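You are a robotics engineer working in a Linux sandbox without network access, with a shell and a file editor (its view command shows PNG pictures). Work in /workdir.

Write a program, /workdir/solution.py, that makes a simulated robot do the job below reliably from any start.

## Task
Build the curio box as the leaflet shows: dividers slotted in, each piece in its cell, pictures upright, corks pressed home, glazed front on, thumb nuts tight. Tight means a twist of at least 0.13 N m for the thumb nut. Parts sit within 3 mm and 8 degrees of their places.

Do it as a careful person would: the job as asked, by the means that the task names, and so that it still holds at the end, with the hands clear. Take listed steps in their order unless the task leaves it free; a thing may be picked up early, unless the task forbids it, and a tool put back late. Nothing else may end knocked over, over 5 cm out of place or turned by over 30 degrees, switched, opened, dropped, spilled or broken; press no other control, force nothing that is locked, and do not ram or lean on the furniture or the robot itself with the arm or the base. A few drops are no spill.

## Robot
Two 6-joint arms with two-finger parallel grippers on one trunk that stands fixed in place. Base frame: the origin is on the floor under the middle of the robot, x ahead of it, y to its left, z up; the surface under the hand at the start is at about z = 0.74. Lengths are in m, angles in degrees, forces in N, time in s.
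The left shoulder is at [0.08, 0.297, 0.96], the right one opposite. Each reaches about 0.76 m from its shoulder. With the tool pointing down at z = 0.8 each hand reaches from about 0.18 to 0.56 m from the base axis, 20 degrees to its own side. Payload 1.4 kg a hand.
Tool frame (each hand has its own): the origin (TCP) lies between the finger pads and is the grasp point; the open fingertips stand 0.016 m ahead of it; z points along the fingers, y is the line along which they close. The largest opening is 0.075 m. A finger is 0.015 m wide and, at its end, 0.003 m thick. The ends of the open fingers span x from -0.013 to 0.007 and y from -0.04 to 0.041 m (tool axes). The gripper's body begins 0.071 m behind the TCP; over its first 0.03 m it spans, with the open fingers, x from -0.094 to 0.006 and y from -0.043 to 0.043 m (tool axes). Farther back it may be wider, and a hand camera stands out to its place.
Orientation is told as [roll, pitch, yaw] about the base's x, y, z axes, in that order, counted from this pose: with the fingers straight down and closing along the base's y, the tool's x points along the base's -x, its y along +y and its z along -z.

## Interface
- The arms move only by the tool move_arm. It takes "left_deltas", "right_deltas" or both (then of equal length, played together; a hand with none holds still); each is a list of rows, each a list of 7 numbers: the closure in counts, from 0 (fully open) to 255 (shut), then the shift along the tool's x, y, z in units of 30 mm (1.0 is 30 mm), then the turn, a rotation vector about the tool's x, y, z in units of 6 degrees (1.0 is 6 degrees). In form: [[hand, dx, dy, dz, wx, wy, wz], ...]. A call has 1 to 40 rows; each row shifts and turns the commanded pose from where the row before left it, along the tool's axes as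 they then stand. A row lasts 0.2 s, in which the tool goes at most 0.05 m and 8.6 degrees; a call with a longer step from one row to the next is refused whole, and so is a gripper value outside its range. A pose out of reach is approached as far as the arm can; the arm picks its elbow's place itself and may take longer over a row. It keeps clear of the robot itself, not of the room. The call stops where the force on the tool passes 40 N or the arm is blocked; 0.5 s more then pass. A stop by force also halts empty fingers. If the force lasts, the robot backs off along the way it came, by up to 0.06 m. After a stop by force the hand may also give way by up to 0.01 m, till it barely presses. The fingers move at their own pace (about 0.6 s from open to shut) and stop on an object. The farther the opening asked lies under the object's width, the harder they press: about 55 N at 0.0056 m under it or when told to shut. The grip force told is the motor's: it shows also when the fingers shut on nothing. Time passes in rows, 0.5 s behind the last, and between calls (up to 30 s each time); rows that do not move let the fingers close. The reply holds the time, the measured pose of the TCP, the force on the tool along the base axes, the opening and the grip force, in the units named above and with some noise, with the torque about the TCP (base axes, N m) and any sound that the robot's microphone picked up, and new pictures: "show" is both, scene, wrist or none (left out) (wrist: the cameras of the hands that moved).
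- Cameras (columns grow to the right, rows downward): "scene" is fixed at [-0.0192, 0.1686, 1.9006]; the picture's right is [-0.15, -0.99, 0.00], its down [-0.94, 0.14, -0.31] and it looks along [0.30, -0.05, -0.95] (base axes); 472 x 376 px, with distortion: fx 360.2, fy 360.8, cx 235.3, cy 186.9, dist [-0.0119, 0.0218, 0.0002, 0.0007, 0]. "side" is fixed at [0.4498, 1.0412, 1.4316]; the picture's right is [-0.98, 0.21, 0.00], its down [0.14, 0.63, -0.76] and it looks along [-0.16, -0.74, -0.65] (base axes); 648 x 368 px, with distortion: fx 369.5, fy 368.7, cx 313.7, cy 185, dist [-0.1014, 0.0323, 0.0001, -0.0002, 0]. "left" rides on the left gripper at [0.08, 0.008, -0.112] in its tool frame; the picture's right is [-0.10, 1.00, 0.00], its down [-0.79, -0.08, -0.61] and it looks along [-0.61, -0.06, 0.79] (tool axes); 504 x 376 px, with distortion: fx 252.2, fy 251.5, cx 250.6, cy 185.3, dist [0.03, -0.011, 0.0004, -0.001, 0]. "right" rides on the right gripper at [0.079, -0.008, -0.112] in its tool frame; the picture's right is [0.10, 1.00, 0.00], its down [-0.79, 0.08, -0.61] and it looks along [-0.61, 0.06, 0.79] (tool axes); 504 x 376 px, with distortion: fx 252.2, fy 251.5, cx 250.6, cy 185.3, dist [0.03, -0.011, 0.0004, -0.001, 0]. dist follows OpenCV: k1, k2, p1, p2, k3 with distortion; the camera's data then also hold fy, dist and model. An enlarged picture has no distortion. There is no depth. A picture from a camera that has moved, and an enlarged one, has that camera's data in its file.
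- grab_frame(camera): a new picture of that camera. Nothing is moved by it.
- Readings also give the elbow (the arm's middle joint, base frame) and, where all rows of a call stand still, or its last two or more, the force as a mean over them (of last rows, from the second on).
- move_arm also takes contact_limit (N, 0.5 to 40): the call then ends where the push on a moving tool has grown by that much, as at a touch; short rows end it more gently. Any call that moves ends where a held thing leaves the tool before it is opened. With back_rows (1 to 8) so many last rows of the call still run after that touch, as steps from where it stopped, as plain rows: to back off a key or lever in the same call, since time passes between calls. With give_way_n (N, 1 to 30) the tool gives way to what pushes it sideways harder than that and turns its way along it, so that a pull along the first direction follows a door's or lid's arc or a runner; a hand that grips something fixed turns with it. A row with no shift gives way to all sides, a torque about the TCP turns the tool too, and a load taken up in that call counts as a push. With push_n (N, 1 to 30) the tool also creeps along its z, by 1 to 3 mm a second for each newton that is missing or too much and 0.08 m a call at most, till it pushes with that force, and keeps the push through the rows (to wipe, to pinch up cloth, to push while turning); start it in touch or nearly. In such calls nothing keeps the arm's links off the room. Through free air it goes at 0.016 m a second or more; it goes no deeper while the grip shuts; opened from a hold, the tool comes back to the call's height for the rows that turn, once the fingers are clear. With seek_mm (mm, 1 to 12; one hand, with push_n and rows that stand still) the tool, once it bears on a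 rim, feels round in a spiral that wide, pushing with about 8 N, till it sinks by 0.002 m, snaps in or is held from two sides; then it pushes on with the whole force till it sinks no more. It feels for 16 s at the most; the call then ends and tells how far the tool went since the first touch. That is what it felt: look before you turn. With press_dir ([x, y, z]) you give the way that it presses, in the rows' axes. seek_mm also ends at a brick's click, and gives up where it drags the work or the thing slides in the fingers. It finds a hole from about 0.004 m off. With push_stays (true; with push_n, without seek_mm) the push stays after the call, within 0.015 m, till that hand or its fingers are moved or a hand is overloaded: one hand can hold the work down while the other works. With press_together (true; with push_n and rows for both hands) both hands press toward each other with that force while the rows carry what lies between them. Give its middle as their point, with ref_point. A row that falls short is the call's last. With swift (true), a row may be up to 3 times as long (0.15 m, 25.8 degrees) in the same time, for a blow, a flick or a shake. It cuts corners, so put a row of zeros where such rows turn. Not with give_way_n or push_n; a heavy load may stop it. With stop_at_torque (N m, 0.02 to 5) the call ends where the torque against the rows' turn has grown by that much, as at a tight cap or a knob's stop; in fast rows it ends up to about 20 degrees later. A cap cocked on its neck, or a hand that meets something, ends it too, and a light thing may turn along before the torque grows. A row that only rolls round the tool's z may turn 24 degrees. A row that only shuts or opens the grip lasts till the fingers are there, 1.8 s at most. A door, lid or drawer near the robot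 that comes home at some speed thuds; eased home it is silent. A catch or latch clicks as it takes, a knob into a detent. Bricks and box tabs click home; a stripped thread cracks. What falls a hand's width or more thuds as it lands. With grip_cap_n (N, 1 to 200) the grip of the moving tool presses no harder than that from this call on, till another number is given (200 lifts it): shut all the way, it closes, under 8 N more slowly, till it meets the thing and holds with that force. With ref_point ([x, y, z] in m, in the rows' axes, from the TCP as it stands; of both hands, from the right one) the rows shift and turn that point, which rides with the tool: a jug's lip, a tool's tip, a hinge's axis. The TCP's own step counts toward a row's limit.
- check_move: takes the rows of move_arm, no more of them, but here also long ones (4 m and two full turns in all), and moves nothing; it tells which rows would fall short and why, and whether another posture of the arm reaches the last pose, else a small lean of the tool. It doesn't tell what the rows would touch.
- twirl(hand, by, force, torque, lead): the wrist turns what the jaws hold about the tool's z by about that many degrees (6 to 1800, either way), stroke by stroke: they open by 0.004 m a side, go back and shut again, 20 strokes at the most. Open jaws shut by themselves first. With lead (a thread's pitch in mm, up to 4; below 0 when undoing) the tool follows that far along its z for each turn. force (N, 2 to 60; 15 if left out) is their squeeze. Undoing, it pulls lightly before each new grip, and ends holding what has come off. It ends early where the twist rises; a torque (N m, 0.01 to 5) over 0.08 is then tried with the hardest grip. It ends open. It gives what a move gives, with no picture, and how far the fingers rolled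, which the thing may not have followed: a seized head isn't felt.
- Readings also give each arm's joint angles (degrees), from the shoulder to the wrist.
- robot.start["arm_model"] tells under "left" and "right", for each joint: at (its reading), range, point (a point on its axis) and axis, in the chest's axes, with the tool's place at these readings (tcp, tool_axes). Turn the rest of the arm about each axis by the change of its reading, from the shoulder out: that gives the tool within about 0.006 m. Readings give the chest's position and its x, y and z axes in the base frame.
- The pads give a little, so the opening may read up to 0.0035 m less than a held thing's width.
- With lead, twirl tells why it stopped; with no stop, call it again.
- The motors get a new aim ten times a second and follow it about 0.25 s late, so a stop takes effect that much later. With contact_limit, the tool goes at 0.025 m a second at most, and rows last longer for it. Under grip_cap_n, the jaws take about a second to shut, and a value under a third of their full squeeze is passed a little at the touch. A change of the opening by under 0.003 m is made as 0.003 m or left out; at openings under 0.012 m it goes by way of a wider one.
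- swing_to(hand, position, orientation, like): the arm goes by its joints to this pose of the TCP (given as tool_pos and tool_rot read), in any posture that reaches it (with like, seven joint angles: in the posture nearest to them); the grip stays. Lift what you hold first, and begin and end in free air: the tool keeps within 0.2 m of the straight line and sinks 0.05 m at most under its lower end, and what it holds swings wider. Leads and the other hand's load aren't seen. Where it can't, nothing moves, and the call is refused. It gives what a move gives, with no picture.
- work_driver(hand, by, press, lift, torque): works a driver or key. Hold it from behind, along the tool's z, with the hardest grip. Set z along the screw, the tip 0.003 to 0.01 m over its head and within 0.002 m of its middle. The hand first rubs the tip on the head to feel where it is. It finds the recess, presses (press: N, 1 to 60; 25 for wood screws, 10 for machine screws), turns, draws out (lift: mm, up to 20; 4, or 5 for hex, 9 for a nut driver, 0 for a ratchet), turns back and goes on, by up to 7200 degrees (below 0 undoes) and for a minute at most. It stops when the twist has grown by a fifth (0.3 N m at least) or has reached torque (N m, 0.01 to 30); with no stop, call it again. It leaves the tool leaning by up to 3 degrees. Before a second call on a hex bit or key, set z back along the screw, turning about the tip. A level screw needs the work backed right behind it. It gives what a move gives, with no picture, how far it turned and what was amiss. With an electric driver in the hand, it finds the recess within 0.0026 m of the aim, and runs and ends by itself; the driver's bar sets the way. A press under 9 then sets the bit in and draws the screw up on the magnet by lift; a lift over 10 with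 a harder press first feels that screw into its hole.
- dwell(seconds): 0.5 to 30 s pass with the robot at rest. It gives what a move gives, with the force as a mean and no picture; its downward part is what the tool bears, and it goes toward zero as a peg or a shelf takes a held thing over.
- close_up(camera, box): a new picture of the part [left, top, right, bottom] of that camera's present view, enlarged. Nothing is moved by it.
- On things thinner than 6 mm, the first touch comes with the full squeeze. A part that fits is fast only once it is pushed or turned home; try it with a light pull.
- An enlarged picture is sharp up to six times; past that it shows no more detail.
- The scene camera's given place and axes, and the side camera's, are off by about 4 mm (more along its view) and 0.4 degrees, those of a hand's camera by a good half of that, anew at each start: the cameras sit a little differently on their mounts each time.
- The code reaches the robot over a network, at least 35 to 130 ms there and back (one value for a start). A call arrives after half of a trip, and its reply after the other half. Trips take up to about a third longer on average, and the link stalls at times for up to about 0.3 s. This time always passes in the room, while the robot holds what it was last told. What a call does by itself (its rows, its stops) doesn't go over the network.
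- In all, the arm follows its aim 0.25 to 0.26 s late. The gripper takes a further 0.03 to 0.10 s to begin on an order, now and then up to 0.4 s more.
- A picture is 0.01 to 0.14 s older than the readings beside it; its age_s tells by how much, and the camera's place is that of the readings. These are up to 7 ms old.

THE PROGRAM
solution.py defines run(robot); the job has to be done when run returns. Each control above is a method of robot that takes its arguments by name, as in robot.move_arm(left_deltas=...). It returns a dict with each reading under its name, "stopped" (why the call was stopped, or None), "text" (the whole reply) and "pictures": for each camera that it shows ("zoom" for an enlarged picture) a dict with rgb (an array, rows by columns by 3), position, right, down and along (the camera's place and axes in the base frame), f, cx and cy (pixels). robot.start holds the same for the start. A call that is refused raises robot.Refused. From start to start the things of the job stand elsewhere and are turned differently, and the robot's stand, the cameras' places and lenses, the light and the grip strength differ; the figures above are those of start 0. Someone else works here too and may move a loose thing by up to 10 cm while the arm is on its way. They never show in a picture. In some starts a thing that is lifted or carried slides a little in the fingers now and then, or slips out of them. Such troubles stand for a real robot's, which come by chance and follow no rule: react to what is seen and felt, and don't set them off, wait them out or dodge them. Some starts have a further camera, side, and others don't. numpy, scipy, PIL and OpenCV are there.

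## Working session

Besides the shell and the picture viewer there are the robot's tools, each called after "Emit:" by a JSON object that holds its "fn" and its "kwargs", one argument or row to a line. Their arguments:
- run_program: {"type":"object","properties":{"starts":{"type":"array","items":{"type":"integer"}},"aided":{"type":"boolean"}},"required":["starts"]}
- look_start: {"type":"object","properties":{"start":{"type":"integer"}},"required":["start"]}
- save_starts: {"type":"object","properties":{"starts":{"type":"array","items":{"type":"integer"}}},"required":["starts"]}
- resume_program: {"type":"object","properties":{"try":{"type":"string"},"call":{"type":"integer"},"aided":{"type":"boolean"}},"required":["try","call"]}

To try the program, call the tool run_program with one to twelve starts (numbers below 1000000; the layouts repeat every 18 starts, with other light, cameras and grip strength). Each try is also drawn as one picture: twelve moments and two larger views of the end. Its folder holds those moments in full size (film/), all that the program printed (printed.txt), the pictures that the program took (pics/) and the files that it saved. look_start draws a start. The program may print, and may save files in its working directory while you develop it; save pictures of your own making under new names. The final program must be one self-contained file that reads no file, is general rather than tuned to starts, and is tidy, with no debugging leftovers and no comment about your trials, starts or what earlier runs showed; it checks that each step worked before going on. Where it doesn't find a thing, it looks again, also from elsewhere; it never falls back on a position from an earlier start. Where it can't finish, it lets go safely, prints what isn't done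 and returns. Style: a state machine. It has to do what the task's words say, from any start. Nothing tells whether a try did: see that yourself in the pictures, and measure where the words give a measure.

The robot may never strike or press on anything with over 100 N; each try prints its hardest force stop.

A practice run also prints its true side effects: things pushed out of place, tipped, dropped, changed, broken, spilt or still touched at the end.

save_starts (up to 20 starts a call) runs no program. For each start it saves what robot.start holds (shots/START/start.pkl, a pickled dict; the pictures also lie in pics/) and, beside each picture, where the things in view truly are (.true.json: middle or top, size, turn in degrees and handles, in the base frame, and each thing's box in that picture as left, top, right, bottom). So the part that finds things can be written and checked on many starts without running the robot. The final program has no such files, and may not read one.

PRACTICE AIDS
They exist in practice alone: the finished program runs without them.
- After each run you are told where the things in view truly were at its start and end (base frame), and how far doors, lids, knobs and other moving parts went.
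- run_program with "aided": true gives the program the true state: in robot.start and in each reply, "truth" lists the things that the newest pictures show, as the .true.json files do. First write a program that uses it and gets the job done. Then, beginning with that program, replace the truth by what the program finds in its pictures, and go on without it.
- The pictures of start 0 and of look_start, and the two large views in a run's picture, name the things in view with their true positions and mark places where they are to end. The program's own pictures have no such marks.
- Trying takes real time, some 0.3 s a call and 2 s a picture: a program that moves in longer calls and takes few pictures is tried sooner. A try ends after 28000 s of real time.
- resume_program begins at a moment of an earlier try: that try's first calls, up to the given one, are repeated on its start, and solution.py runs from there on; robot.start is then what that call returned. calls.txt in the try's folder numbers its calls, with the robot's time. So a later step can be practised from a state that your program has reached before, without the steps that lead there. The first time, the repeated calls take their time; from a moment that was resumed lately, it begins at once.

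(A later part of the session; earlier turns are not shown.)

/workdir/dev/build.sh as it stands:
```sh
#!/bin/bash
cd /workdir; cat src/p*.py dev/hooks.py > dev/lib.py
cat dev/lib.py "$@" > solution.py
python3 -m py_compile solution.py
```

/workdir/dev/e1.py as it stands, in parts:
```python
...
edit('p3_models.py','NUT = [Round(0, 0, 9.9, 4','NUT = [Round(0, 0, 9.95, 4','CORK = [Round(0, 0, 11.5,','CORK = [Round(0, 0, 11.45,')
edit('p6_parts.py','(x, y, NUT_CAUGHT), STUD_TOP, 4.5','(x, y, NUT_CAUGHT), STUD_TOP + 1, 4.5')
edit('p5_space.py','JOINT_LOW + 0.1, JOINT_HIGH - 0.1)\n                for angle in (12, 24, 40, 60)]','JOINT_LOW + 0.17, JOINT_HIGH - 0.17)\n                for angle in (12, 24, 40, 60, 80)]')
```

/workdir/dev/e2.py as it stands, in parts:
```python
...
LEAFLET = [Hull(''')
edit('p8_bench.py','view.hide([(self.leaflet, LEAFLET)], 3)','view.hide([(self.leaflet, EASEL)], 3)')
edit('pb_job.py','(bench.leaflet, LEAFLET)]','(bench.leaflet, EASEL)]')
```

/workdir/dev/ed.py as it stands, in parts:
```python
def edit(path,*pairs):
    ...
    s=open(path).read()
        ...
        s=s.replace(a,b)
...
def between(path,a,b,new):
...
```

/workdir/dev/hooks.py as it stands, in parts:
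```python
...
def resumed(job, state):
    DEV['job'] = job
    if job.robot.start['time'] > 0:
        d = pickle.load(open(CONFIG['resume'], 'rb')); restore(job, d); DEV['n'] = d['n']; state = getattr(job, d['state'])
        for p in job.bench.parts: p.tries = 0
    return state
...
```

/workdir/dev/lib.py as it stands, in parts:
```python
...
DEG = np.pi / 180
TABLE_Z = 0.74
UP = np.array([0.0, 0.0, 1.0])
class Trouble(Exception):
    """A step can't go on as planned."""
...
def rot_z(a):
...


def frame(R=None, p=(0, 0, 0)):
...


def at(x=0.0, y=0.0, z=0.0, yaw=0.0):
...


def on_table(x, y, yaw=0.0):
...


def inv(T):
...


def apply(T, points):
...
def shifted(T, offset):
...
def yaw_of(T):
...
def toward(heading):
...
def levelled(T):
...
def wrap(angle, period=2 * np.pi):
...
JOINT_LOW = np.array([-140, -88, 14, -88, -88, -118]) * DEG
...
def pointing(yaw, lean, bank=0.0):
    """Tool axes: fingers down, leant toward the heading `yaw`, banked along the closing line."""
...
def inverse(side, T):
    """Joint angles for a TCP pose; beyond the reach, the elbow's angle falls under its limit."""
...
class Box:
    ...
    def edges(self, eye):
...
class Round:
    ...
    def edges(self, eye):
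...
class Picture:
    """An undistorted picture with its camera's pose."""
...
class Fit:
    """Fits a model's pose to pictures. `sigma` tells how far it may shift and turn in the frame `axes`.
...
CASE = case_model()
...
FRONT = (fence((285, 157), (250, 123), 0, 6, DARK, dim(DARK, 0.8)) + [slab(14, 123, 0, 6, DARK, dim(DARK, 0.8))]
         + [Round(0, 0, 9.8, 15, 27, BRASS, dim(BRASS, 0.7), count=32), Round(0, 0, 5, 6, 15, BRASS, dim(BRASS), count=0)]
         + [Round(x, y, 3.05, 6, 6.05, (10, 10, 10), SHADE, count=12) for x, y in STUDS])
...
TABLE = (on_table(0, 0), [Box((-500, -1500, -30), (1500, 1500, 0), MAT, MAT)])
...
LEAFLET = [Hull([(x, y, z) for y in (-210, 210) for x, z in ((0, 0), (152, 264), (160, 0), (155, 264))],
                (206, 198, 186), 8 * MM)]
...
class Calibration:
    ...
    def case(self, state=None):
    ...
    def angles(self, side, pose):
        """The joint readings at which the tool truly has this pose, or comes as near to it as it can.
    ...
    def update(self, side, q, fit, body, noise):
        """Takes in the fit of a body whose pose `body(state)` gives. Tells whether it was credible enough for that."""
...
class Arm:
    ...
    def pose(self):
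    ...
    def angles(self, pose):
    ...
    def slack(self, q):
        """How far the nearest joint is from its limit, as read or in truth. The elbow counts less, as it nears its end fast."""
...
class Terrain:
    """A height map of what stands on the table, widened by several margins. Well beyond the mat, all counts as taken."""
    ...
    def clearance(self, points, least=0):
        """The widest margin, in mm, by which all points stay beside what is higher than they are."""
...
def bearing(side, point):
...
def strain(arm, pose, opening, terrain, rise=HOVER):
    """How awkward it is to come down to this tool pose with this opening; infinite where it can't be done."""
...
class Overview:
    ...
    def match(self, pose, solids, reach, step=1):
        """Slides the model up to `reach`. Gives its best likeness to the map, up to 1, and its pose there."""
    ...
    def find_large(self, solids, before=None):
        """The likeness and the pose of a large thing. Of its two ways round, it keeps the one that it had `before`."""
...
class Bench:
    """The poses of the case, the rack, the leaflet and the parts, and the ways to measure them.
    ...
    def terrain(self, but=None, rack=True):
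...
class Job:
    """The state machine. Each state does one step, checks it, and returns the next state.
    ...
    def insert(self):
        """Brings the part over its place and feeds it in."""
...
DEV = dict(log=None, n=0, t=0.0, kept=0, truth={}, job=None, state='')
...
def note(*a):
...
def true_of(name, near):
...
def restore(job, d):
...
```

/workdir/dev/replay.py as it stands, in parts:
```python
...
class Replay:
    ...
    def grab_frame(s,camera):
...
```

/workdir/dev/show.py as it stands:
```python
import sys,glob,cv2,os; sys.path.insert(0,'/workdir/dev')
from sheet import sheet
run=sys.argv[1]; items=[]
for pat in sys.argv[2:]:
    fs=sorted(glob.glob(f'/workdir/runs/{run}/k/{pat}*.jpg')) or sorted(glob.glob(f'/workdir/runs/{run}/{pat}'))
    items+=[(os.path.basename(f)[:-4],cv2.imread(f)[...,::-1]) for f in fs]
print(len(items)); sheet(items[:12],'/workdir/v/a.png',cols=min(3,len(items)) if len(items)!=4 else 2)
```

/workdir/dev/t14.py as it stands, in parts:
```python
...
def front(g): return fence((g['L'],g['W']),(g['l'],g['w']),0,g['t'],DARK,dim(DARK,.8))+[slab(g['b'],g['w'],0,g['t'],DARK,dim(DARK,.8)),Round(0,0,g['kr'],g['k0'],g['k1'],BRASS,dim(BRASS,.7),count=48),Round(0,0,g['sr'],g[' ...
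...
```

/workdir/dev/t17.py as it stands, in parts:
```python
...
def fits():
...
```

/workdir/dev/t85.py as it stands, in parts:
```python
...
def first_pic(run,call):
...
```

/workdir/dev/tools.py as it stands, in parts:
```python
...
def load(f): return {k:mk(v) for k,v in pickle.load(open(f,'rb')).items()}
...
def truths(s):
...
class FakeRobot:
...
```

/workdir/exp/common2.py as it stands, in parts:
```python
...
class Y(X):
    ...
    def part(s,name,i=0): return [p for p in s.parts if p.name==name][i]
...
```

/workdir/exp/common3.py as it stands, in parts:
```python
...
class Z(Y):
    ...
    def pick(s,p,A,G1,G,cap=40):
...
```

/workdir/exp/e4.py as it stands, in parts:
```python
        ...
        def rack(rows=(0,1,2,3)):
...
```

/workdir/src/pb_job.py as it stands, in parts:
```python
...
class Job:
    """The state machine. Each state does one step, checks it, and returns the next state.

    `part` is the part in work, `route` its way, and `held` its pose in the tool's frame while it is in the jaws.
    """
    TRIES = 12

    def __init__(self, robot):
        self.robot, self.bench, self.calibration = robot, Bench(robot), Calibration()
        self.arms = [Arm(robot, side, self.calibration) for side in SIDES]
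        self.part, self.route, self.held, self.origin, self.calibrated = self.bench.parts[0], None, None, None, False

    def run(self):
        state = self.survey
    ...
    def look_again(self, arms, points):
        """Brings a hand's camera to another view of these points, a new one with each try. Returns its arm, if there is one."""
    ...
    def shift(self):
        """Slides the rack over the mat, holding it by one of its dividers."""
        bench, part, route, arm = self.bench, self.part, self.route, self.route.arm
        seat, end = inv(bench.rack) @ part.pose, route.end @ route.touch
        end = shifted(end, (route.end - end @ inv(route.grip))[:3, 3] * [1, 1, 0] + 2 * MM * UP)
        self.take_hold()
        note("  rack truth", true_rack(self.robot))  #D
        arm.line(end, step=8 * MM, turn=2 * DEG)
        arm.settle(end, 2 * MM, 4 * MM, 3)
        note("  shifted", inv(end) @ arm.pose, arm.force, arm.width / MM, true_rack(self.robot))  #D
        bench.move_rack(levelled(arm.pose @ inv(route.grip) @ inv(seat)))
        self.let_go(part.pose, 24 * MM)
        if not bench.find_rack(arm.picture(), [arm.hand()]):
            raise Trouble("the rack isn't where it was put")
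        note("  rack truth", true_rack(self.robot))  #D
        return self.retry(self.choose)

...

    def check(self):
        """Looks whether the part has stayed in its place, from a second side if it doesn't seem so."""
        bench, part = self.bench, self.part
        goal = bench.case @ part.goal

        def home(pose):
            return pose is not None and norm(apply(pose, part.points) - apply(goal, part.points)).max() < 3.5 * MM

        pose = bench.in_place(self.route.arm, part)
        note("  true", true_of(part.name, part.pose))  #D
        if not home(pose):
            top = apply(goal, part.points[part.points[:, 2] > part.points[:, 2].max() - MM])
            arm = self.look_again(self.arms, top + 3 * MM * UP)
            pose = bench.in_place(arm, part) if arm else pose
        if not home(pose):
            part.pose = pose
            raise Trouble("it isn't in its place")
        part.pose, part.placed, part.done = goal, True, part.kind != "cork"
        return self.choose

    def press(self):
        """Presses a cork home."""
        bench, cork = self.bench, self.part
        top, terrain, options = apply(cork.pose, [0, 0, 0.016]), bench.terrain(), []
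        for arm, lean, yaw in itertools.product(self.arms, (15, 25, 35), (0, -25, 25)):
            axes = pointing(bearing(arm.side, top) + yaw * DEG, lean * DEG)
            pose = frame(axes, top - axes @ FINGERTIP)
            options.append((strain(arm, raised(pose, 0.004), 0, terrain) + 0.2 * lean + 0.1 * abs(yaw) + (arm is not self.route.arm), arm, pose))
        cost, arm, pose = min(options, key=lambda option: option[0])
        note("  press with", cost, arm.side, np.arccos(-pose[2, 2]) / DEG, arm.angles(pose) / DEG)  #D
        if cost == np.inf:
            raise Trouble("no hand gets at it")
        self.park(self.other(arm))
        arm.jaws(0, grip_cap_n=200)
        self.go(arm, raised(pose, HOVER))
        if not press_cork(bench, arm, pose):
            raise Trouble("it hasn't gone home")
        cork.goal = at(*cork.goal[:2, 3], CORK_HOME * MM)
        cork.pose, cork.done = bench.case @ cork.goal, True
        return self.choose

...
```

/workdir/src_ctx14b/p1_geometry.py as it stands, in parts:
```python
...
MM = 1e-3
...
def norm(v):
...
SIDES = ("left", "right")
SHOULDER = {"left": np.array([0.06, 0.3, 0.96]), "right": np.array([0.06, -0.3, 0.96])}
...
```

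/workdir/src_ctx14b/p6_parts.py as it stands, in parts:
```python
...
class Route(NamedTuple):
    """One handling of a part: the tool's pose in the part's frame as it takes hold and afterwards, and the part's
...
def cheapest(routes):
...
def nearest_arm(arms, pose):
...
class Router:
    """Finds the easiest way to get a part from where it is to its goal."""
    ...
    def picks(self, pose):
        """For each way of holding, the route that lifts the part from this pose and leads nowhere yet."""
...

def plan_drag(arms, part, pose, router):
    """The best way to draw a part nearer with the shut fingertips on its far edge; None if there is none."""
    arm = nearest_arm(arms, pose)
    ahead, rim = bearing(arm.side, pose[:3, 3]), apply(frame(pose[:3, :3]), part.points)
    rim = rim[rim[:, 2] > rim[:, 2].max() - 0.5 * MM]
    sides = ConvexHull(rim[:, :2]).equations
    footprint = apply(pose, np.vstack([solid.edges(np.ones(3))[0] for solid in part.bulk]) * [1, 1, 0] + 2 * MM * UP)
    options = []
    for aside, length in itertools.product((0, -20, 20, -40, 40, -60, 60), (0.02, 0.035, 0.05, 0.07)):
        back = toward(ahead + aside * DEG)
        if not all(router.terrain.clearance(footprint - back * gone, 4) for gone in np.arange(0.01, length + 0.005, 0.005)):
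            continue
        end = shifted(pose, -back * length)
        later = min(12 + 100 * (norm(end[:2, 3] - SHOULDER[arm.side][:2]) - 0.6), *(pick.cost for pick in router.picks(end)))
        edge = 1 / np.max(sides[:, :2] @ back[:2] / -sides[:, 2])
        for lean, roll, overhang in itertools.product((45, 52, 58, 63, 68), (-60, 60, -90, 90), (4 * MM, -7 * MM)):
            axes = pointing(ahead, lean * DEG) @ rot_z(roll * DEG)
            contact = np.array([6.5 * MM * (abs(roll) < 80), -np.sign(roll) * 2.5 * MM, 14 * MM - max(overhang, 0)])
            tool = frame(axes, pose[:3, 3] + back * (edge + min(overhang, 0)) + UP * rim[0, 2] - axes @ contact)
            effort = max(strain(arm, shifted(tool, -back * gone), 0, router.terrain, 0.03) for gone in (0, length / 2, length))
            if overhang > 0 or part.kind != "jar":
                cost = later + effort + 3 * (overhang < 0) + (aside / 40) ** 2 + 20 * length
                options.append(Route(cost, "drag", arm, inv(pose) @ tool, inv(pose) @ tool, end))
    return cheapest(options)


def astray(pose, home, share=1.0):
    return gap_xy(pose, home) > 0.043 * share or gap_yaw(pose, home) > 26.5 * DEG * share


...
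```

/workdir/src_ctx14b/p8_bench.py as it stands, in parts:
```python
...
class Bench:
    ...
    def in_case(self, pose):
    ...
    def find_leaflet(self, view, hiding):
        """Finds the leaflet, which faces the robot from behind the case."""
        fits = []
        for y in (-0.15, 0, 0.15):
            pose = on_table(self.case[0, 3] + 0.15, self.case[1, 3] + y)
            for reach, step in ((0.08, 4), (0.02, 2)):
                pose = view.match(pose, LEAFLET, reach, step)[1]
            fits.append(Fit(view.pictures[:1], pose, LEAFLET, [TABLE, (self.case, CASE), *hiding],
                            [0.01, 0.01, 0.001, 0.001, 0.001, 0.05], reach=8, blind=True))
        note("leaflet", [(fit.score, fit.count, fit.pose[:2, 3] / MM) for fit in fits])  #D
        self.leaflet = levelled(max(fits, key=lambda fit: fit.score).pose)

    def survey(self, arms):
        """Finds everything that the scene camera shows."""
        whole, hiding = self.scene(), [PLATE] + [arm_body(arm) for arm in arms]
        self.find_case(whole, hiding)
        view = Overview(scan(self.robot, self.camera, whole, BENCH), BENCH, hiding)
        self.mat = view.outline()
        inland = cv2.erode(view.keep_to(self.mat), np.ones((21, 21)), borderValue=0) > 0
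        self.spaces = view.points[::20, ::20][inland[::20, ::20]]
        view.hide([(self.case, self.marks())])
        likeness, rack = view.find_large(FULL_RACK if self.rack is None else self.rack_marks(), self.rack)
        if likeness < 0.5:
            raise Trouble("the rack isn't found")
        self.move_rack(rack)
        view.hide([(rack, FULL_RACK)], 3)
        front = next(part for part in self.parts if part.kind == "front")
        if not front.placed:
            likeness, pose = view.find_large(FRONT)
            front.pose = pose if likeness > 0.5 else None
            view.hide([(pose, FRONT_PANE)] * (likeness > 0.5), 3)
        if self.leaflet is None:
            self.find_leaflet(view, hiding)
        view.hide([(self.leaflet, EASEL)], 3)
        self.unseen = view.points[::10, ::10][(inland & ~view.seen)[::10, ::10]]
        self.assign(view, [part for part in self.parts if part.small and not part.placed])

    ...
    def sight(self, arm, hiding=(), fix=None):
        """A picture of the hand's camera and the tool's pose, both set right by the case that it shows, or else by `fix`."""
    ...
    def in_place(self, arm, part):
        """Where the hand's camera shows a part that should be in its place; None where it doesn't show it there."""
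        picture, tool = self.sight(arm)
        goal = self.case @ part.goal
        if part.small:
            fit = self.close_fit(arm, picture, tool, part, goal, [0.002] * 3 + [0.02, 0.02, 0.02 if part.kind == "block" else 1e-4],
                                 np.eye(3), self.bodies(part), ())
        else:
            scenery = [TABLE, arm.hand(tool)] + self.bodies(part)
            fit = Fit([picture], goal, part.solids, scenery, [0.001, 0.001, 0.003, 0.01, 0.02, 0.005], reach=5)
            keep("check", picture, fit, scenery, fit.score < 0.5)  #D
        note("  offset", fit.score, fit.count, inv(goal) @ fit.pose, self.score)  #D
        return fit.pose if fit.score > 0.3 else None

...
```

```bash
cd /workdir && sed -n 60,191p src/p1_geometry.py; cat dev/t90.py; python3 - <<'E'
import sys; sys.path.insert(0,'/workdir/dev')
from tools import *
for st in [4,17]+list(range(1000,1100)):
    if st%18 in (4,17):
        T=truths(st); o=[]
        for n,ts in T.items():
            for t in ts:
                r=min(norm(np.array(t['centre'][:2])-SHOULDER[s][:2]) for s in SIDES)
                if r>.69: o.append((n,round(r/MM),t['yaw']))
        print(st%18,st,o)
E
```

```text
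def at(x=0.0, y=0.0, z=0.0, yaw=0.0):
    return frame(rot_z(yaw), (x, y, z))


def on_table(x, y, yaw=0.0):
    return at(x, y, TABLE_Z, yaw)


def inv(T):
    return frame(T[:3, :3].T, -T[:3, :3].T @ T[:3, 3])


def apply(T, points):
    return np.asarray(points, float) @ T[:3, :3].T + T[:3, 3]


def shifted(T, offset):
    return frame(T[:3, :3], T[:3, 3] + offset)


def raised(T, height):
    return shifted(T, UP * height)


def twist(six):
    return frame(rot(six[3:]), six[:3])


def untwist(T):
    return np.r_[T[:3, 3], rotvec(T[:3, :3])]


def blend(A, B, share):
    turn = rot(rotvec(A[:3, :3].T @ B[:3, :3]) * share)
    return frame(A[:3, :3] @ turn, A[:3, 3] + (B[:3, 3] - A[:3, 3]) * share)


def yaw_of(T):
    return np.arctan2(T[1, 0] - T[0, 1], T[0, 0] + T[1, 1])


def toward(heading):
    return rot_z(heading)[:, 0]


def levelled(T):
    return on_table(*T[:2, 3], yaw_of(T))


def wrap(angle, period=2 * np.pi):
    return (angle + period / 2) % period - period / 2


def norm(v):
    return np.linalg.norm(v, axis=-1)


def unit(v):
    return v / np.maximum(norm(v), 1e-12)[..., None]


def gap_xy(A, B):
    return norm(A[:2, 3] - B[:2, 3])


def gap_yaw(A, B):
    return abs(wrap(yaw_of(A) - yaw_of(B)))


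# ---------------------------------------------------------------------------------------------
# Arm kinematics. Joints: azimuth, shoulder, elbow, wrist pitch, wrist yaw, roll.

SIDES = ("left", "right")
SHOULDER = {"left": np.array([0.06, 0.3, 0.96]), "right": np.array([0.06, -0.3, 0.96])}
LINKS = np.array([[0.02, 0, 0], [0, 0, 0.264], [0.245, 0, 0.06], [0.074, 0, 0]])
WRIST_TO_TCP = np.array([0.044, 0, 0.1663])
FLANGE = np.array([[0.0, 0, 1], [0, 1, 0], [-1, 0, 0]])
DOWN = np.diag([-1.0, 1, -1])
JOINT_LOW = np.array([-140, -88, 14, -88, -88, -118]) * DEG
JOINT_HIGH = np.array([140, 118, 175, 88, 88, 118]) * DEG
STRAIGHT = np.arctan2(LINKS[2, 2], LINKS[2, 0])
FOLDING = np.array([0, -0.49, 1, -0.51, 0, 0])
WEIGHTS = 9.81 * np.array([1.47, 0.98, 0.47, 0.4, 0.65])


def pointing(yaw, lean, bank=0.0):
    """Tool axes: fingers down, leant toward the heading `yaw`, banked along the closing line."""
    return rot_z(yaw) @ rot_x(bank) @ rot_y(-lean) @ DOWN


def forward(side, q):
    """The TCP's pose and the places of the joints."""
    R = rot_z(q[0])
    places = [SHOULDER[side]]
    for link, pitch in zip(LINKS, (0, q[1], q[2] - np.pi / 2, q[3])):
        R = R @ rot_y(pitch)
        places.append(places[-1] + R @ link)
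    R = R @ rot_z(-q[4]) @ rot_x(q[5]) @ FLANGE
    return frame(R, places[-1] + R @ WRIST_TO_TCP), np.array(places)


def inverse(side, T):
    """Joint angles for a TCP pose; beyond the reach, the elbow's angle falls under its limit."""
    wrist = apply(T, -WRIST_TO_TCP) - SHOULDER[side]
    azimuth = np.arctan2(wrist[1], wrist[0])
    M = rot_z(-azimuth) @ T[:3, :3] @ FLANGE.T
    swing, pitch = -np.arcsin(np.clip(M[1, 0], -1, 1)), np.arctan2(-M[2, 0], M[0, 0])
    rest = (rot_y(pitch) @ rot_z(-swing)).T @ M
    out = np.hypot(wrist[0], wrist[1]) - LINKS[0, 0] - LINKS[3, 0] * np.cos(pitch)
    high = wrist[2] + LINKS[3, 0] * np.sin(pitch)
    upper, fore, span = LINKS[1, 2], norm(LINKS[2]), np.hypot(out, high)
    inner = np.arccos(np.clip((upper**2 + span**2 - fore**2) / (2 * upper * span), -1, 1))
    bend = np.arccos(np.clip((span**2 - upper**2 - fore**2) / (2 * upper * fore), -1, 1))
    shoulder = np.pi / 2 - np.arctan2(high, out) - inner
    elbow = bend + STRAIGHT - 5 * max(span - upper - fore, 0)
    return np.array([azimuth, shoulder, elbow, pitch - shoulder - elbow + np.pi / 2, swing,
                     np.arctan2(rest[2, 1], rest[1, 1])])


def leverage(side, q):
    """How the TCP shifts and turns with each joint, and the torques of the arm's weight on the three pitch joints."""
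    tool, places = forward(side, q)
    outward, across, _ = rot_z(q[0]).T
    pitch = q[1:4].sum()
    axes = np.array([UP, across, across, across, outward * np.cos(pitch) - UP * np.sin(pitch), tool[:3, 2]]).T
    levers = (tool[:3, 3] - places[[0, 1, 2, 3, 4, 4]]).T
    shifts = axes[[1, 2, 0]] * levers[[2, 0, 1]] - axes[[2, 0, 1]] * levers[[1, 2, 0]]
    out = places[1:] @ outward
    centres = np.array([*(out[:3] + out[1:]) / 2, out[3], out[3] + 0.075 * tool[:3, 2] @ outward])
    return np.vstack([shifts, axes]), np.triu(centres - out[:3, None]) @ WEIGHTS
# dataset of hover pictures: compare ways to find the small part's pose
from t85 import *
def events(runs):
    for d in sorted(sum((glob.glob(f'/workdir/runs/{r}*') for r in runs),[])):
        B=open(d+'/log.txt').read().split('\n== ')
        for b,nx in zip(B,B[1:]):
            h=re.match(r'approach (.*?) call (\d+)',b)
            if not h or 'divider' in h.group(1) or 'front' in h.group(1) or '  locate' not in b: continue
            close=float((re.findall(r'  close ([\d.]+)',b) or [0])[0]); g=re.match(r'(grip|drag) .*? call (\d+)',nx)
            yield os.path.basename(d),h.group(1),int(h.group(2)),close,g and f'{d}/ck/{int(g.group(2)):04d}_{g.group(1)}.pkl'
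def load(run,call):
    robot=Replay(run,first_pic(run,call)-1); job=Job(robot); DEV['job']=job; DEV['log']=open('/dev/null','w'); CONFIG['max']=-1
    ck=pickle.load(open(f'/workdir/runs/{run}/ck/{call:04d}_approach.pkl','rb')); ck['bench'].pop('empty',None); restore(job,ck)
    arm=job.route.arm; data=robot.grab_frame(arm.side)['pictures'][arm.side]; p=Picture(data)
    arm.reading=p.told@inv(job.calibration.mounts[arm.side]); arm.q=inverse(arm.side,arm.reading); p.pose=arm.camera
    arm.width=0 if job.route.deed=='drag' else job.part.opening(job.route.touch)
    def fake(camera,box):
        l,t,r,b=box; W,H=p.size; s=W/(r-l)
        M=np.array([[s,0,(0.5-l)*s-.5],[0,s,(0.5-t)*s-.5]]); rgb=cv2.warpAffine(p.rgb,M,(int(W),int(H)),flags=cv2.INTER_CUBIC)
        return {'pictures':{'zoom':dict(rgb=rgb,f=p.focal[0]*s,fy=p.focal[1]*s,cx=(p.centre[0]+.5-l)*s,cy=(p.centre[1]+.5-t)*s,position=data['position'],right=data['right'],down=data['down'],along=data['along'])}}
    robot.close_up=fake; arm.picture=lambda:p
    return job,arm,p
if __name__=='__main__':
    out=[]
    for run,name,call,close,nx in events(sys.argv[1:]):
        try: job,arm,p=load(run,call)
        except Exception as e: print(run,call,repr(e)); continue
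        b=job.bench; part=job.part; ref=None
        if close>.62 and nx: d=pickle.load(open(nx,'rb')); ref=d['parts'][d['part']]['pose']
        here=levelled(part.pose)
        if part.kind=='block': continue
        view=Overview([p],here[:2,3]+np.array([[-.09],[.09]]),[arm.hand(),(b.rack,RACK),(b.case,CASE)])
        like,pose=view.match(here,part.solids,.016); sc=[TABLE,arm.hand()]+b.bodies(part); sig=[.006,.006,.001,.002,.002,1e-4]
        fits=[Fit([p],pose,part.solids,sc,sig,reach=6),Fit([p],here,part.solids,sc,sig,reach=6),Fit([p],pose,part.solids,sc,sig,reach=22),Fit([p],pose,part.bulk,sc,sig,reach=22,blind=True),Fit([p],pose,part.bulk,sc,sig,reach=8,blind=True)]
        R=ref if ref is not None else here
        def err(T):
            m=part.middle; return norm(p.pixels(apply(T,m))-p.pixels(apply(R,m)))
        row=(run[-7:],name,call,ref is not None,like,err(here),err(pose),[(f.score,err(f.pose)) for f in fits]); out.append(row)
        if ref is None or max(e for s,e in row[-1])>3: print(lib._fmt(row),flush=True)
    E=np.array([[r[5],r[6]]+[e for s,e in r[-1]] for r in out if r[3]]); print(len(E),(E>3).sum(0),np.median(E,0))
4 4 [('bee picture block', 744, 161.0)]
17 17 [('watch picture block', 718, 147.0)]
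17 1007 [('watch picture block', 718, 147.0)]
4 1012 [('bee picture block', 744, 161.0)]
17 1025 [('watch picture block', 718, 147.0)]
4 1030 [('bee picture block', 744, 161.0)]
17 1043 [('watch picture block', 718, 147.0)]
4 1048 [('bee picture block', 744, 161.0)]
17 1061 [('watch picture block', 718, 147.0)]
4 1066 [('bee picture block', 744, 161.0)]
17 1079 [('watch picture block', 718, 147.0)]
4 1084 [('bee picture block', 744, 161.0)]
17 1097 [('watch picture block', 718, 147.0)]
```

```bash
cd /workdir/dev && cat > t97.py <<'E'
from tools import *
def job_at(f):
    job=Job(FakeRobot(0)); DEV['job']=job; DEV['log']=sys.stdout; restore(job,pickle.load(open(f,'rb'))); return job
def cals(n=24):
    return [pickle.load(open(sorted(glob.glob(r+'/ck/*_choose.pkl'))[0],'rb'))['cal'] for r in sorted(glob.glob('/workdir/runs/05[01]_start*'))][:n]
if __name__=='__main__':
    job=job_at('/workdir/runs/051_start58/ck/1030_approach.pkl'); b=job.bench; part=job.part; arm=job.arms[1]; T=b.terrain(part); E=Terrain([])
    print(part.pose[:2,3]/MM, b.rack[:2,3]/MM, yaw_of(b.rack)/DEG, b.leaflet[:2,3]/MM)
    ahead=bearing('right',part.pose[:3,3])
    def reach(lean,roll,terrain,z=.026):
        axes=pointing(ahead,lean*DEG)@rot_z(roll*DEG)
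        for r in np.arange(.79,.68,-.001):
            tip=np.r_[(SHOULDER['right']+toward(ahead)*r)[:2],TABLE_Z+z]; tool=frame(axes,tip-axes@[0,0,.016])
            q=inverse('right',tool)
            if (q>JOINT_LOW).all() and (terrain is None or (arm.slack(arm.angles(tool))>3*DEG and (terrain==1 or strain(arm,tool,0,terrain,.03)<np.inf))): return round(r/MM)
    for lean in (58,63,68,72,75): print(lean,[(roll,reach(lean,roll,None),reach(lean,roll,1),reach(lean,roll,T)) for roll in (-90,90,60,-60)])
    for c in cals(): job.calibration.__dict__.update(c); print([reach(l,90,1) for l in (63,68,72)],end=' ')
E
python3 t97.py
```

```text
[ 785.7 -138.4] [ 655.5 -180.8] -107.62806146933269 [634.  242.7]
58 [(-90, 748, 745, 745), (90, 748, 745, 745), (60, 739, 735, 735), (-60, 739, 735, 735)]
63 [(-90, 757, 753, 753), (90, 757, 753, 753), (60, 750, 746, 741), (-60, 750, 746, None)]
68 [(-90, 762, 759, None), (90, 762, 759, None), (60, 758, 755, None), (-60, 758, 755, None)]
72 [(-90, 765, 762, None), (90, 765, 762, None), (60, 763, 760, None), (-60, 763, 759, None)]
75 [(-90, 766, 762, None), (90, 766, 762, None), (60, 765, 762, None), (-60, 765, 762, None)]
[753, 759, 761] [753, 759, 761] [753, 759, 761] [753, 759, 761] [753, 759, 762] [706, 711, 713] [753, 759, 761] [753, 759, 761] [753, 758, 761] [753, 759, 761] [725, 730, 732] [749, 755, 757] [752, 758, 761] [753, 759, 761] [753, 759, 761] [753, 759, 762] [753, 759, 761] [749, 754, 757] [748, 754, 756] [714, 720, 722] [753, 759, 761] [753, 758, 761] [718, 724, 726] [754, 759, 762] 
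```

```bash
cd /workdir && python3 dev/show.py 051_start58 film/10* 1045 1049 1053 1375 1378; ls runs/051_start58/k | tail -40 | tr '\n' ' '
```

```text
2
1279_pull.jpg 1279_pull.pkl 1282_pull.jpg 1282_pull.pkl 1288_hover.jpg 1288_hover.pkl 1289_close.jpg 1289_close.pkl 1290_close.jpg 1290_close.pkl 1291_close.jpg 1291_close.pkl 1291_hover.jpg 1291_hover.pkl 1292_close.jpg 1292_close.pkl 1293_close.jpg 1293_close.pkl 1297_close.jpg 1297_close.pkl 1298_close.jpg 1298_close.pkl 1299_close.jpg 1299_close.pkl 1300_close.jpg 1300_close.pkl 1301_close.jpg 1301_close.pkl 1333_pull.jpg 1333_pull.pkl 1336_pull.jpg 1336_pull.pkl 1339_pull.jpg 1339_pull.pkl 1373_pull.jpg 1373_pull.pkl 1376_pull.jpg 1376_pull.pkl 1379_pull.jpg 1379_pull.pkl 
```

```bash
cd /workdir && cp -r src src_ctx15a && python3 - <<'E'
import sys; sys.path.insert(0,'dev'); from ed import *
between('p6_parts.py','def plan_drag','def astray','''def plan_drag(arms, part, pose, router):
    """The best way to draw a part nearer, with the shut fingertips hooked over its top edge; None if there is none."""
    arm = nearest_arm(arms, pose)
    ahead, rim = bearing(arm.side, pose[:3, 3]), apply(frame(pose[:3, :3]), part.points)
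    rim = rim[rim[:, 2] > rim[:, 2].max() - 0.5 * MM]
    sides = ConvexHull(rim[:, :2]).equations
    footprint = apply(pose, np.vstack([solid.edges(np.ones(3))[0] for solid in part.bulk]) * [1, 1, 0] + 2 * MM * UP)
    options = []
    for aside, length in itertools.product(np.outer((20, 40, 55, 65, 73, 80), (1, -1)).ravel().tolist() + [0], (0.02, 0.035, 0.05, 0.07)):
        outward, way = toward(ahead + aside * DEG), -toward(ahead + np.clip(aside, -60, 60) * DEG)
        if not all(router.terrain.clearance(footprint + way * gone, 4) for gone in np.arange(0.01, length + 0.005, 0.005)):
            continue
        end = shifted(pose, way * length)
        later = min(12 + 100 * (norm(end[:2, 3] - SHOULDER[arm.side][:2]) - 0.6), *(pick.cost for pick in router.picks(end)))
        side = max(sides, key=lambda side: side[:2] @ outward[:2] / -side[2])
        edge = pose[:3, 3] + outward * -side[2] / (side[:2] @ outward[:2]) + UP * rim[0, 2]
        for lean, roll, overhang in itertools.product((45, 52, 58, 63, 65, 68), (-60, 60, -90, 90), (6, 4)):
            axes = pointing(ahead, lean * DEG) @ rot_z(roll * DEG)
            corner = 1 if abs(roll) < 80 else np.clip(-3 * side[:2] @ axes[:2, 0], -1, 1)
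            tool = frame(axes, edge - axes @ [6.5 * corner, -2.5 * np.sign(roll), 16 - overhang] * MM)
            effort = max(strain(arm, shifted(tool, way * gone), 0, router.terrain, 0.03) for gone in (0, length / 2, length))
            cost = later + effort + 2 * (6 - overhang) + (aside / 40) ** 2 + 20 * length
            options.append(Route(cost, "drag", arm, inv(pose) @ tool, inv(pose) @ tool, end))
    return cheapest(options)


''')
edit('pb_job.py','TRIES = 12','TRIES = 20',
 '* [1, 1, 0] + 2 * MM * UP)','* [1, 1, 0] - 2 * MM * UP)')
edit('p8_bench.py','''        fits = []
        for y in (-0.15, 0, 0.15):
            pose = on_table(self.case[0, 3] + 0.15, self.case[1, 3] + y)
            for reach, step in ((0.08, 4), (0.02, 2)):
                pose = view.match(pose, LEAFLET, reach, step)[1]
            fits.append(Fit(view.pictures[:1], pose, LEAFLET, [TABLE, (self.case, CASE), *hiding],
                            [0.01, 0.01, 0.001, 0.001, 0.001, 0.05], reach=8, blind=True))
        note("leaflet", [(fit.score, fit.count, fit.pose[:2, 3] / MM) for fit in fits])  #D
        self.leaflet = levelled(max(fits, key=lambda fit: fit.score).pose)
''','''        fits = []
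        for y in (-0.15, 0, 0.15):
            pose = on_table(self.case[0, 3] + 0.15, self.case[1, 3] + y)
            for reach, step in ((0.08, 4), (0.02, 2)):
                pose = view.match(pose, LEAFLET, reach, step)[1]
            fits += [Fit(view.pictures[:1], pose @ at(y=aside), LEAFLET, [TABLE, (self.case, CASE), *hiding],
                         [0.01, 0.01, 0.001, 0.001, 0.001, 0.05], reach=8, blind=True) for aside in (0, -0.02, 0.02)]
        self.leaflet = levelled(max(fits, key=lambda fit: fit.score + 2 * view.match(levelled(fit.pose), LEAFLET, 3 * MM, 2)[0]).pose)
        note("leaflet", (self.leaflet - self.case)[:2, 3] / MM)  #D
''')
E
bash dev/build.sh; ls runs/051_start58/ck | sed -n '/102[0-9]/p;/103[0-9]/p'; cd dev; cat > t98.py <<'E'
from t97 import *
import time
job=job_at('/workdir/runs/051_start58/ck/1030_approach.pkl'); b=job.bench; part=job.part
def desc(r,pose):
    if r is None: return None
    tool=pose@r.touch; way=(r.end-pose)[:3,3]; ahead=bearing(r.arm.side,pose[:3,3]); loc=rot_z(-ahead)@(apply(tool,[0,0,.016])-pose[:3,3])/MM
    return f'cost {r.cost:.1f} pull {wrap(np.arctan2(-way[1],-way[0])-ahead)/DEG:.0f} len {norm(way[:2])/MM:.0f} lean {np.arccos(-tool[2,2])/DEG:.0f} roll {np.arctan2(tool[2,1],-tool[2,0])/DEG:.0f} tip {loc}'
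if __name__=='__main__':
  for k in (0,3,5,10,20,30):
    pose=shifted(part.pose,-toward(bearing('right',part.pose[:3,3]))*(k-2)*MM)
    t=time.time(); router=Router(job.arms,part,b.case@part.goal,b.terrain(part)); print(k-2,desc(plan_drag(job.arms,part,pose,router),pose),round(time.time()-t,1))
E
python3 t98.py
```

```text
1027_check.pkl
1029_choose.pkl
1030_approach.pkl
1035_drag.pkl
-2 cost 33.0 pull 60 len 70 lean 65 roll 90 tip [10.3 28.  25.7] 4.0
1 cost 31.7 pull 60 len 70 lean 65 roll 90 tip [12.6 26.5 25.7] 4.0
3 cost 30.9 pull 60 len 70 lean 65 roll 90 tip [12.6 26.5 25.7] 4.4
8 cost 28.2 pull -40 len 35 lean 65 roll -90 tip [ 18.1 -16.2  25.7] 5.0
18 cost 24.5 pull 40 len 70 lean 65 roll 90 tip [22.5 19.9 25.7] 4.7
28 cost 24.0 pull 40 len 50 lean 65 roll 90 tip [22.5 19.9 25.7] 4.4
```

```bash
cd /workdir && python3 - <<'E'
import sys; sys.path.insert(0,'dev'); from ed import *
between('pb_job.py','    def check(self):','    def press(self):','''    def check(self):
        """Looks whether the part has stayed in its place, from other sides too if it doesn't seem so."""
        bench, part, arm, poses = self.bench, self.part, self.route.arm, []
        goal = bench.case @ part.goal
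        top = apply(goal, part.points[part.points[:, 2] > part.points[:, 2].max() - MM]) + 3 * MM * UP
        for _ in range(4):
            pose = bench.in_place(arm, part)
            note("  true", true_of(part.name, part.pose))  #D
            if pose is not None and norm(apply(pose, part.points) - apply(goal, part.points)).max() < 3.5 * MM:
                part.pose, part.placed, part.done = goal, True, part.kind != "cork"
                return self.choose
            poses += [pose] * (pose is not None)
            part.tries += 1
            arm = len(poses) < 2 and self.look_again(self.arms, top)
            if not arm:
                break
        part.pose = poses[-1] if poses else None
        raise Trouble("it isn't in its place")

''')
edit('p8_bench.py','''        picture, tool = self.sight(arm)
        goal = self.case @ part.goal
''','''        goal = self.case @ part.goal
        try:
            picture, tool = self.sight(arm, [(goal, part.bulk)])
        except Trouble:
            return None
''','''        if not front.placed:
            likeness, pose = view.find_large(FRONT)
            front.pose = pose if likeness > 0.5 else None
''','''        if not front.placed and (front.pose is None or not self.in_case(front.pose)):
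            likeness, pose = view.find_large(FRONT)
            front.pose = None if likeness < 0.5 else self.case @ front.goal if self.in_case(pose) else pose
''')
E
bash dev/build.sh; echo '{"max":120,"resume":"/workdir/runs/051_start58/ck/1029_choose.pkl","only":{"all":["bee"]}}' > dev/config.json; grep -h -A1 "== check glazed" runs/05*/log.txt | grep offset
```

```text
(no output)
```

Emit:
{"fn": "resume_program", "kwargs": {
  "try": "051_start58",
  "call": 1029,
  "aided": true
}}

```text
start 58: the program ran to its end; ended at 1253 s after 114 calls; force stops 0; side effects: none; picture: runs/052_start58/film.png
truly, at the start (base frame, m): black curio case middle [0.522, 0.135, 0.769], turned -89.0 degrees; long divider middle [0.713, -0.172, 0.762], turned -83.0 degrees; short divider middle [0.669, -0.097, 0.762], turned -83.0 degrees; short divider middle [0.689, -0.256, 0.762], turned -83.0 degrees; short divider middle [0.645, -0.181, 0.762], turned -83.0 degrees; red pigment jar middle [0.411, 0.155, 0.751], turned 84.0 degrees; blue pigment jar middle [0.357, -0.145, 0.751], turned 59.0 degrees; green pigment jar middle [0.551, -0.33, 0.751], turned -77.0 degrees; red cotton reel middle [0.403, -0.264, 0.755], turned -17.0 degrees; black cotton reel middle [0.539, -0.231, 0.755], turned -162.0 degrees; fish picture block middle [0.496, -0.063, 0.753], turned -65.0 degrees; bee picture block middle [0.786, -0.137, 0.753], turned 161.0 degrees; watch picture block middle [0.494, -0.152, 0.753], turned 55.0 degrees; glazed front middle [0.478, 0.522, 0.753], turned -91.0 degrees; cork stopper middle [0.559, -0.184, 0.748], turned -151.0 degrees; cork stopper middle [0.4, -0.058, 0.748], turned 110.0 degrees
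truly, at the end (base frame, m): black curio case middle [0.526, 0.139, 0.769], turned -88.0 degrees; long divider middle [0.526, 0.139, 0.764], turned -88.0 degrees; short divider middle [0.526, 0.139, 0.764], turned -178.0 degrees; short divider middle [0.529, 0.075, 0.764], turned -178.0 degrees; short divider middle [0.524, 0.203, 0.764], turned -178.0 degrees; red pigment jar middle [0.494, 0.169, 0.758], turned 81.0 degrees; blue pigment jar middle [0.555, 0.236, 0.758], turned 122.0 degrees; green pigment jar middle [0.562, 0.044, 0.758], turned -88.0 degrees; red cotton reel middle [0.56, 0.107, 0.761], turned 76.0 degrees; black cotton reel middle [0.498, 0.042, 0.761], turned -167.0 degrees; fish picture block middle [0.496, -0.063, 0.753], turned -65.0 degrees; bee picture block middle [0.557, 0.172, 0.759], turned -88.0 degrees; watch picture block middle [0.492, 0.233, 0.759], turned -88.0 degrees; glazed front middle [0.478, 0.522, 0.753], turned -91.0 degrees; cork stopper middle [0.562, 0.044, 0.772], turned -149.0 degrees; cork stopper middle [0.555, 0.236, 0.772], turned 153.0 degrees
The curio box is built.
```

```bash
cd /workdir && grep -v -e kept -e "head pan" runs/052_start58/log.txt | cut -c1-200 | head -90; grep -h -A2 "== check glazed" runs/05*/log.txt | grep offset
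```

```text
== choose watch block call 1029 t 1123 cpu 1 mem 104
  route [785.7 -138.4] (32.05 drag right 65.00 18.98 65.00 [764.7 -205.2])
== approach bee block call 1030 t 1123 cpu 5 mem 192
  locate bee block ((bee block 0.99 [-1.2 -1.2]) (thumb nut 0.85 [9.0 -11.0]))
  hover 0.59 99 [2.1 -0.1 -0.1 | -0.0 -0.0 1.2]
  close 0.99 128 [-0.0 -0.1 1.0 | 0.0 0.0 0.5]
== drag bee block call 1035 t 1139 cpu 5 mem 192
  true ([786.0 -137.0 753.0] 0 161.00)
  at drag [-0.2 1.2 -2.2 | 0.4 -0.1 -0.1] [3.7 0.1 0.7]
  touch [3.0 -1.7 -2.0] [-8.3 -1.8 4.5] ([786.0 -137.0 754.0] 2 161.00)
  pulled [-5.3 -16.6 -1.4] [-0.4 1.6 2.8] ([778.0 -150.0 753.0] 0 160.00)
  pulled [-12.5 -37.9 -0.4] [3.8 1.8 0.1] ([771.0 -170.0 753.0] 0 160.00)
  pulled [-19.6 -61.8 0.0] [5.5 2.2 0.2] ([763.0 -193.0 753.0] 0 159.00)
  dragged ([763.0 -194.0 753.0] 0 159.00)
== choose bee block call 1055 t 1154 cpu 5 mem 192
  route [762.8 -197.0] (7.43 drag right 65.00 -10.93 65.00 [718.8 -220.8])
== approach bee block call 1056 t 1154 cpu 11 mem 203
  locate bee block ((bee block 1.02 [-0.0 -2.5]) (thumb nut 0.85 [7.4 10.6]))
  hover 0.66 92 [0.3 0.2 0.4 | -0.0 -0.0 -1.6]
  close 0.95 119 [0.4 -0.2 0.5 | 0.0 0.1 -0.1]
== drag bee block call 1060 t 1163 cpu 12 mem 203
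  true ([763.0 -194.0 753.0] 0 159.00)
  at drag [0.0 6.5 -2.6 | 0.0 -0.0 -0.0] [0.8 -0.4 0.4]
  touch [1.6 -1.9 -1.9] [1.1 0.8 2.8] ([763.0 -194.0 753.0] 2 159.00)
  pulled [-12.1 -6.9 -1.1] [2.8 1.8 0.6] ([751.0 -197.0 753.0] 0 159.00)
  pulled [-26.2 -15.8 -1.0] [3.2 1.5 0.7] ([737.0 -204.0 753.0] 0 157.00)
  pulled [-40.6 -24.3 -0.8] [3.5 1.2 0.9] ([724.0 -212.0 753.0] 0 157.00)
  dragged ([723.0 -212.0 753.0] 0 156.00)
== choose bee block call 1080 t 1179 cpu 12 mem 203
  route [720.7 -217.0] (14.52 stage right 48.00 8.17 -0.00 [420.0 -30.0])
== approach bee block call 1081 t 1179 cpu 13 mem 204
  locate bee block ((bee block 1.03 [-1.2 -7.5]) (thumb nut 0.87 [-4.4 3.1]))
  hover 0.41 117 [-0.5 0.1 0.3 | -0.0 -0.0 -0.8]
  close 0.76 117 [2.2 0.8 0.2 | 0.0 0.1 -1.3]
== grip bee block call 1085 t 1185 cpu 13 mem 204
  at grip [1.4 -0.5 -0.1 | 0.3 0.2 -0.1] [-1.3 -0.8 0.4]
  shut 39.10 37.50 [0.4 0.6 -0.1 | 0.1 -0.1 0.2] [9.2 2.9 0.4]
  held 0.64 80 [-0.6 -0.3 -0.1 | 0.1 0.2 -0.2] ideal [-1.0 -0.3 0.0 | 0.1 0.3 -0.2]
  held 0.99 77 [-0.3 0.3 -0.0 | -0.0 -0.1 -0.0] ideal [-1.3 -0.0 -0.0 | 0.1 0.1 -0.2]
== put_down bee block call 1095 t 1193 cpu 13 mem 204
  down [-0.6 -1.2 1.8 | -0.2 -0.3 -0.0] [-1.6 -0.5 1.7]
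== choose bee block call 1105 t 1208 cpu 13 mem 204
  route [421.9 -29.0] (3.53 insert left 20.00 -0.00 0.00 [552.0 167.4])
== approach bee block call 1106 t 1208 cpu 14 mem 204
  locate bee block ((bee block 0.99 [-3.8 0.0]) (thumb nut 0.84 [3.4 -11.9]))
  hover 0.70 111 [0.2 0.3 0.1 | -0.0 -0.0 0.6]
  close 0.83 111 [0.5 0.9 -1.6 | -0.1 -0.0 -0.5]
== grip bee block call 1111 t 1221 cpu 14 mem 204
  at grip [-1.4 -0.3 -0.8 | -0.2 -0.2 0.0] [-1.4 1.0 0.6]
  shut 29.30 38.10 [-1.0 0.2 -0.1 | -0.2 -0.1 0.0] [1.2 -1.9 0.5]
  held 0.98 81 [-0.1 0.1 -1.6 | 0.3 -0.1 -0.1] ideal [0.9 0.1 -1.5 | 0.3 0.0 -0.1]
  held 1.00 81 [0.9 -0.0 2.2 | -0.4 -0.3 0.0] ideal [1.8 0.0 0.7 | -0.1 -0.3 -0.1]
== insert bee block call 1122 t 1229 cpu 14 mem 204
  over [-3.2 3.8 1.6 | -0.5 -0.0 -0.9] (0.82 688)
  in hand 0.90 [0.1 0.0 -0.2 | -0.0 -0.1 -0.0]
  look [1.9 -5.9 66.5 | 0.3 -0.4 -1.5] (0.83 691) [-1.9 0.8 -0.4]
  look [3.2 -0.8 21.9 | 0.4 -0.3 -1.0] (0.86 600) [-1.9 0.2 0.7]
  look [-0.4 1.8 11.2 | 0.0 0.1 -0.1] (0.83 575) [-0.3 -1.0 0.1]
  look [-0.2 -0.5 11.5 | 0.0 0.0 -0.0] (0.85 582) [0.8 0.9 1.6]
  look [-0.4 -0.8 0.1 | -0.1 0.1 -0.0] (0.84 528) [-2.2 -0.1 0.7]
  look [-0.3 -0.4 0.0 | -0.1 -0.1 -0.2] (0.83 530) [-0.8 0.8 3.1]
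== check bee block call 1140 t 1248 cpu 16 mem 204
  offset 1.00 76 [-0.3 -0.2 -0.1 | 0.0 0.0 -0.1] (0.86 663)
  true ([-31.9 32.1 19.0] tilt 0 yaw 0.00 (0.75 0.77) case [-0.5 1.2 0.0 | 0.0 0.0 0.9])
== choose bee block call 1142 t 1248 cpu 16 mem 204
== finish bee block call 1142 t 1248 cpu 16 mem 204
  offset 0.51 190 [0.7 1.4 -0.9 | 0.3 0.1 -0.1] (0.42 431)
  offset 0.54 206 [2.6 0.0 -3.3 | -0.2 0.1 -0.3] (0.39 438)
  offset 0.55 196 [-0.5 0.9 -0.2 | 0.2 0.0 0.1] (0.42 465)
  offset 0.55 199 [-0.6 -0.6 -0.3 | -0.0 -0.1 0.0] (0.37 465)
  offset 0.52 172 [0.4 1.2 -1.3 | 0.0 -0.2 0.2] (0.37 475)
  offset 0.56 198 [-0.1 0.4 -0.0 | 0.0 -0.1 0.2] (0.36 472)
  offset 0.59 190 [1.3 1.1 -1.4 | 0.1 0.1 -0.0] (0.37 440)
  offset 0.58 196 [-0.3 -0.5 -0.9 | -0.1 0.3 -0.3] (0.37 480)
  offset 0.56 191 [-0.3 0.8 -0.8 | 0.1 -0.1 -0.0] (0.35 434)
  offset 0.55 195 [-0.6 0.8 -0.2 | 0.2 -0.1 -0.0] (0.40 449)
  offset 0.57 195 [0.2 0.8 -0.8 | 0.2 -0.0 -0.0] (0.38 458)
  offset 0.59 203 [1.6 0.8 -1.9 | 0.2 -0.4 0.1] (0.40 487)
```

```bash
cd /workdir/dev && cat > t99.py <<'E'
from t90 import *
def load_at(run,call,state):
    robot=Replay(run,first_pic(run,call)-1); job=Job(robot); DEV['job']=job; DEV['log']=sys.stdout; CONFIG['max']=-1
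    restore(job,pickle.load(open(f'/workdir/runs/{run}/ck/{call:04d}_{state}.pkl','rb')))
    arm=job.route.arm; data=robot.grab_frame(arm.side)['pictures'][arm.side]
    def pic():
        p=Picture(data); p.pose=arm.camera; return p
    arm.picture=pic; return job,arm
if __name__=='__main__':
  for f in sorted(glob.glob('/workdir/runs/05[01]*/log.txt')):
    run=f.split('/')[3]
    for c in re.findall(r'== check glazed front call (\d+)',open(f).read()):
        job,arm=load_at(run,int(c),'check'); print(run,end=''); 
        if job.bench.in_place(arm,job.part) is None: print(' none',job.bench.score)
E
python3 t99.py
```

```text
050_start59  offset 0.55 211 [0.1 0.3 -0.7 | -0.0 -0.1 0.0] (0.71 189)
050_start61 none (np.float64(0.12608695652173912), 230)
050_start64  offset 0.53 196 [-0.6 0.8 0.1 | 0.2 0.1 0.1] (0.68 247)
050_start66  offset 0.55 199 [-0.6 -0.6 -0.4 | -0.0 -0.1 0.0] (0.64 252)
050_start68  offset 0.61 216 [0.8 -0.7 0.2 | 0.1 -0.0 0.0] (0.65 215)
051_start47  offset 0.52 181 [0.1 1.1 0.1 | -0.1 0.0 0.2] (0.57 260)
051_start54  offset 0.57 198 [-0.1 0.4 0.1 | 0.0 -0.0 0.2] (0.60 261)
051_start57  offset 0.53 216 [-0.1 0.7 -0.1 | 0.2 0.2 0.1] (0.68 197)
051_start67  offset 0.58 193 [0.0 -0.1 0.2 | -0.1 -0.1 -0.2] (0.54 272)
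051_start69  offset 0.57 191 [-0.5 0.8 -0.0 | 0.0 0.1 0.0] (0.55 213)Traceback (most recent call last):
  File "/workdir/dev/t99.py", line 13, in <module>
    job,arm=load_at(run,int(c),'check'); print(run,end='');
            ~~~~~~~^^^^^^^^^^^^^^^^^^^^
  File "/workdir/dev/t99.py", line 5, in load_at
    arm=job.route.arm; data=robot.grab_frame(arm.side)['pictures'][arm.side]
                            ~~~~~~~~~~~~~~~~^^^^^^^^^^
  File "/workdir/dev/replay.py", line 9, in grab_frame
    f=s.files.pop(0); assert camera in f,f; return {'pictures':{camera:picdata(f)}}
                             ^^^^^^^^^^^
AssertionError: /workdir/runs/051_start73/pics/929_scene.png
```

```bash
cd /workdir && python3 - <<'E'
s=open('dev/hooks.py').read()
s=s.replace("""    DEV['job'] = job
    if job.robot.start""","""    DEV['job'] = job
    if CONFIG.get('exec'): exec(open(CONFIG['exec']).read(), globals())
    if job.robot.start""")
open('dev/hooks.py','w').write(s)
open('dev/sab1.py','w').write('''
_ip=Bench.in_place
def _f(self,arm,part):
    r=_ip(self,arm,part); DEV['ip']=DEV.get('ip',0)+1
    return r if DEV['ip']>3 else None
Bench.in_place=_f
''')
E
bash dev/build.sh; echo '{"max":120,"all":true,"exec":"/workdir/dev/sab1.py","resume":"/workdir/runs/051_start73/ck/0880_check.pkl","only":{"all":["front"]}}' > dev/config.json
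```

```text
(no output)
```

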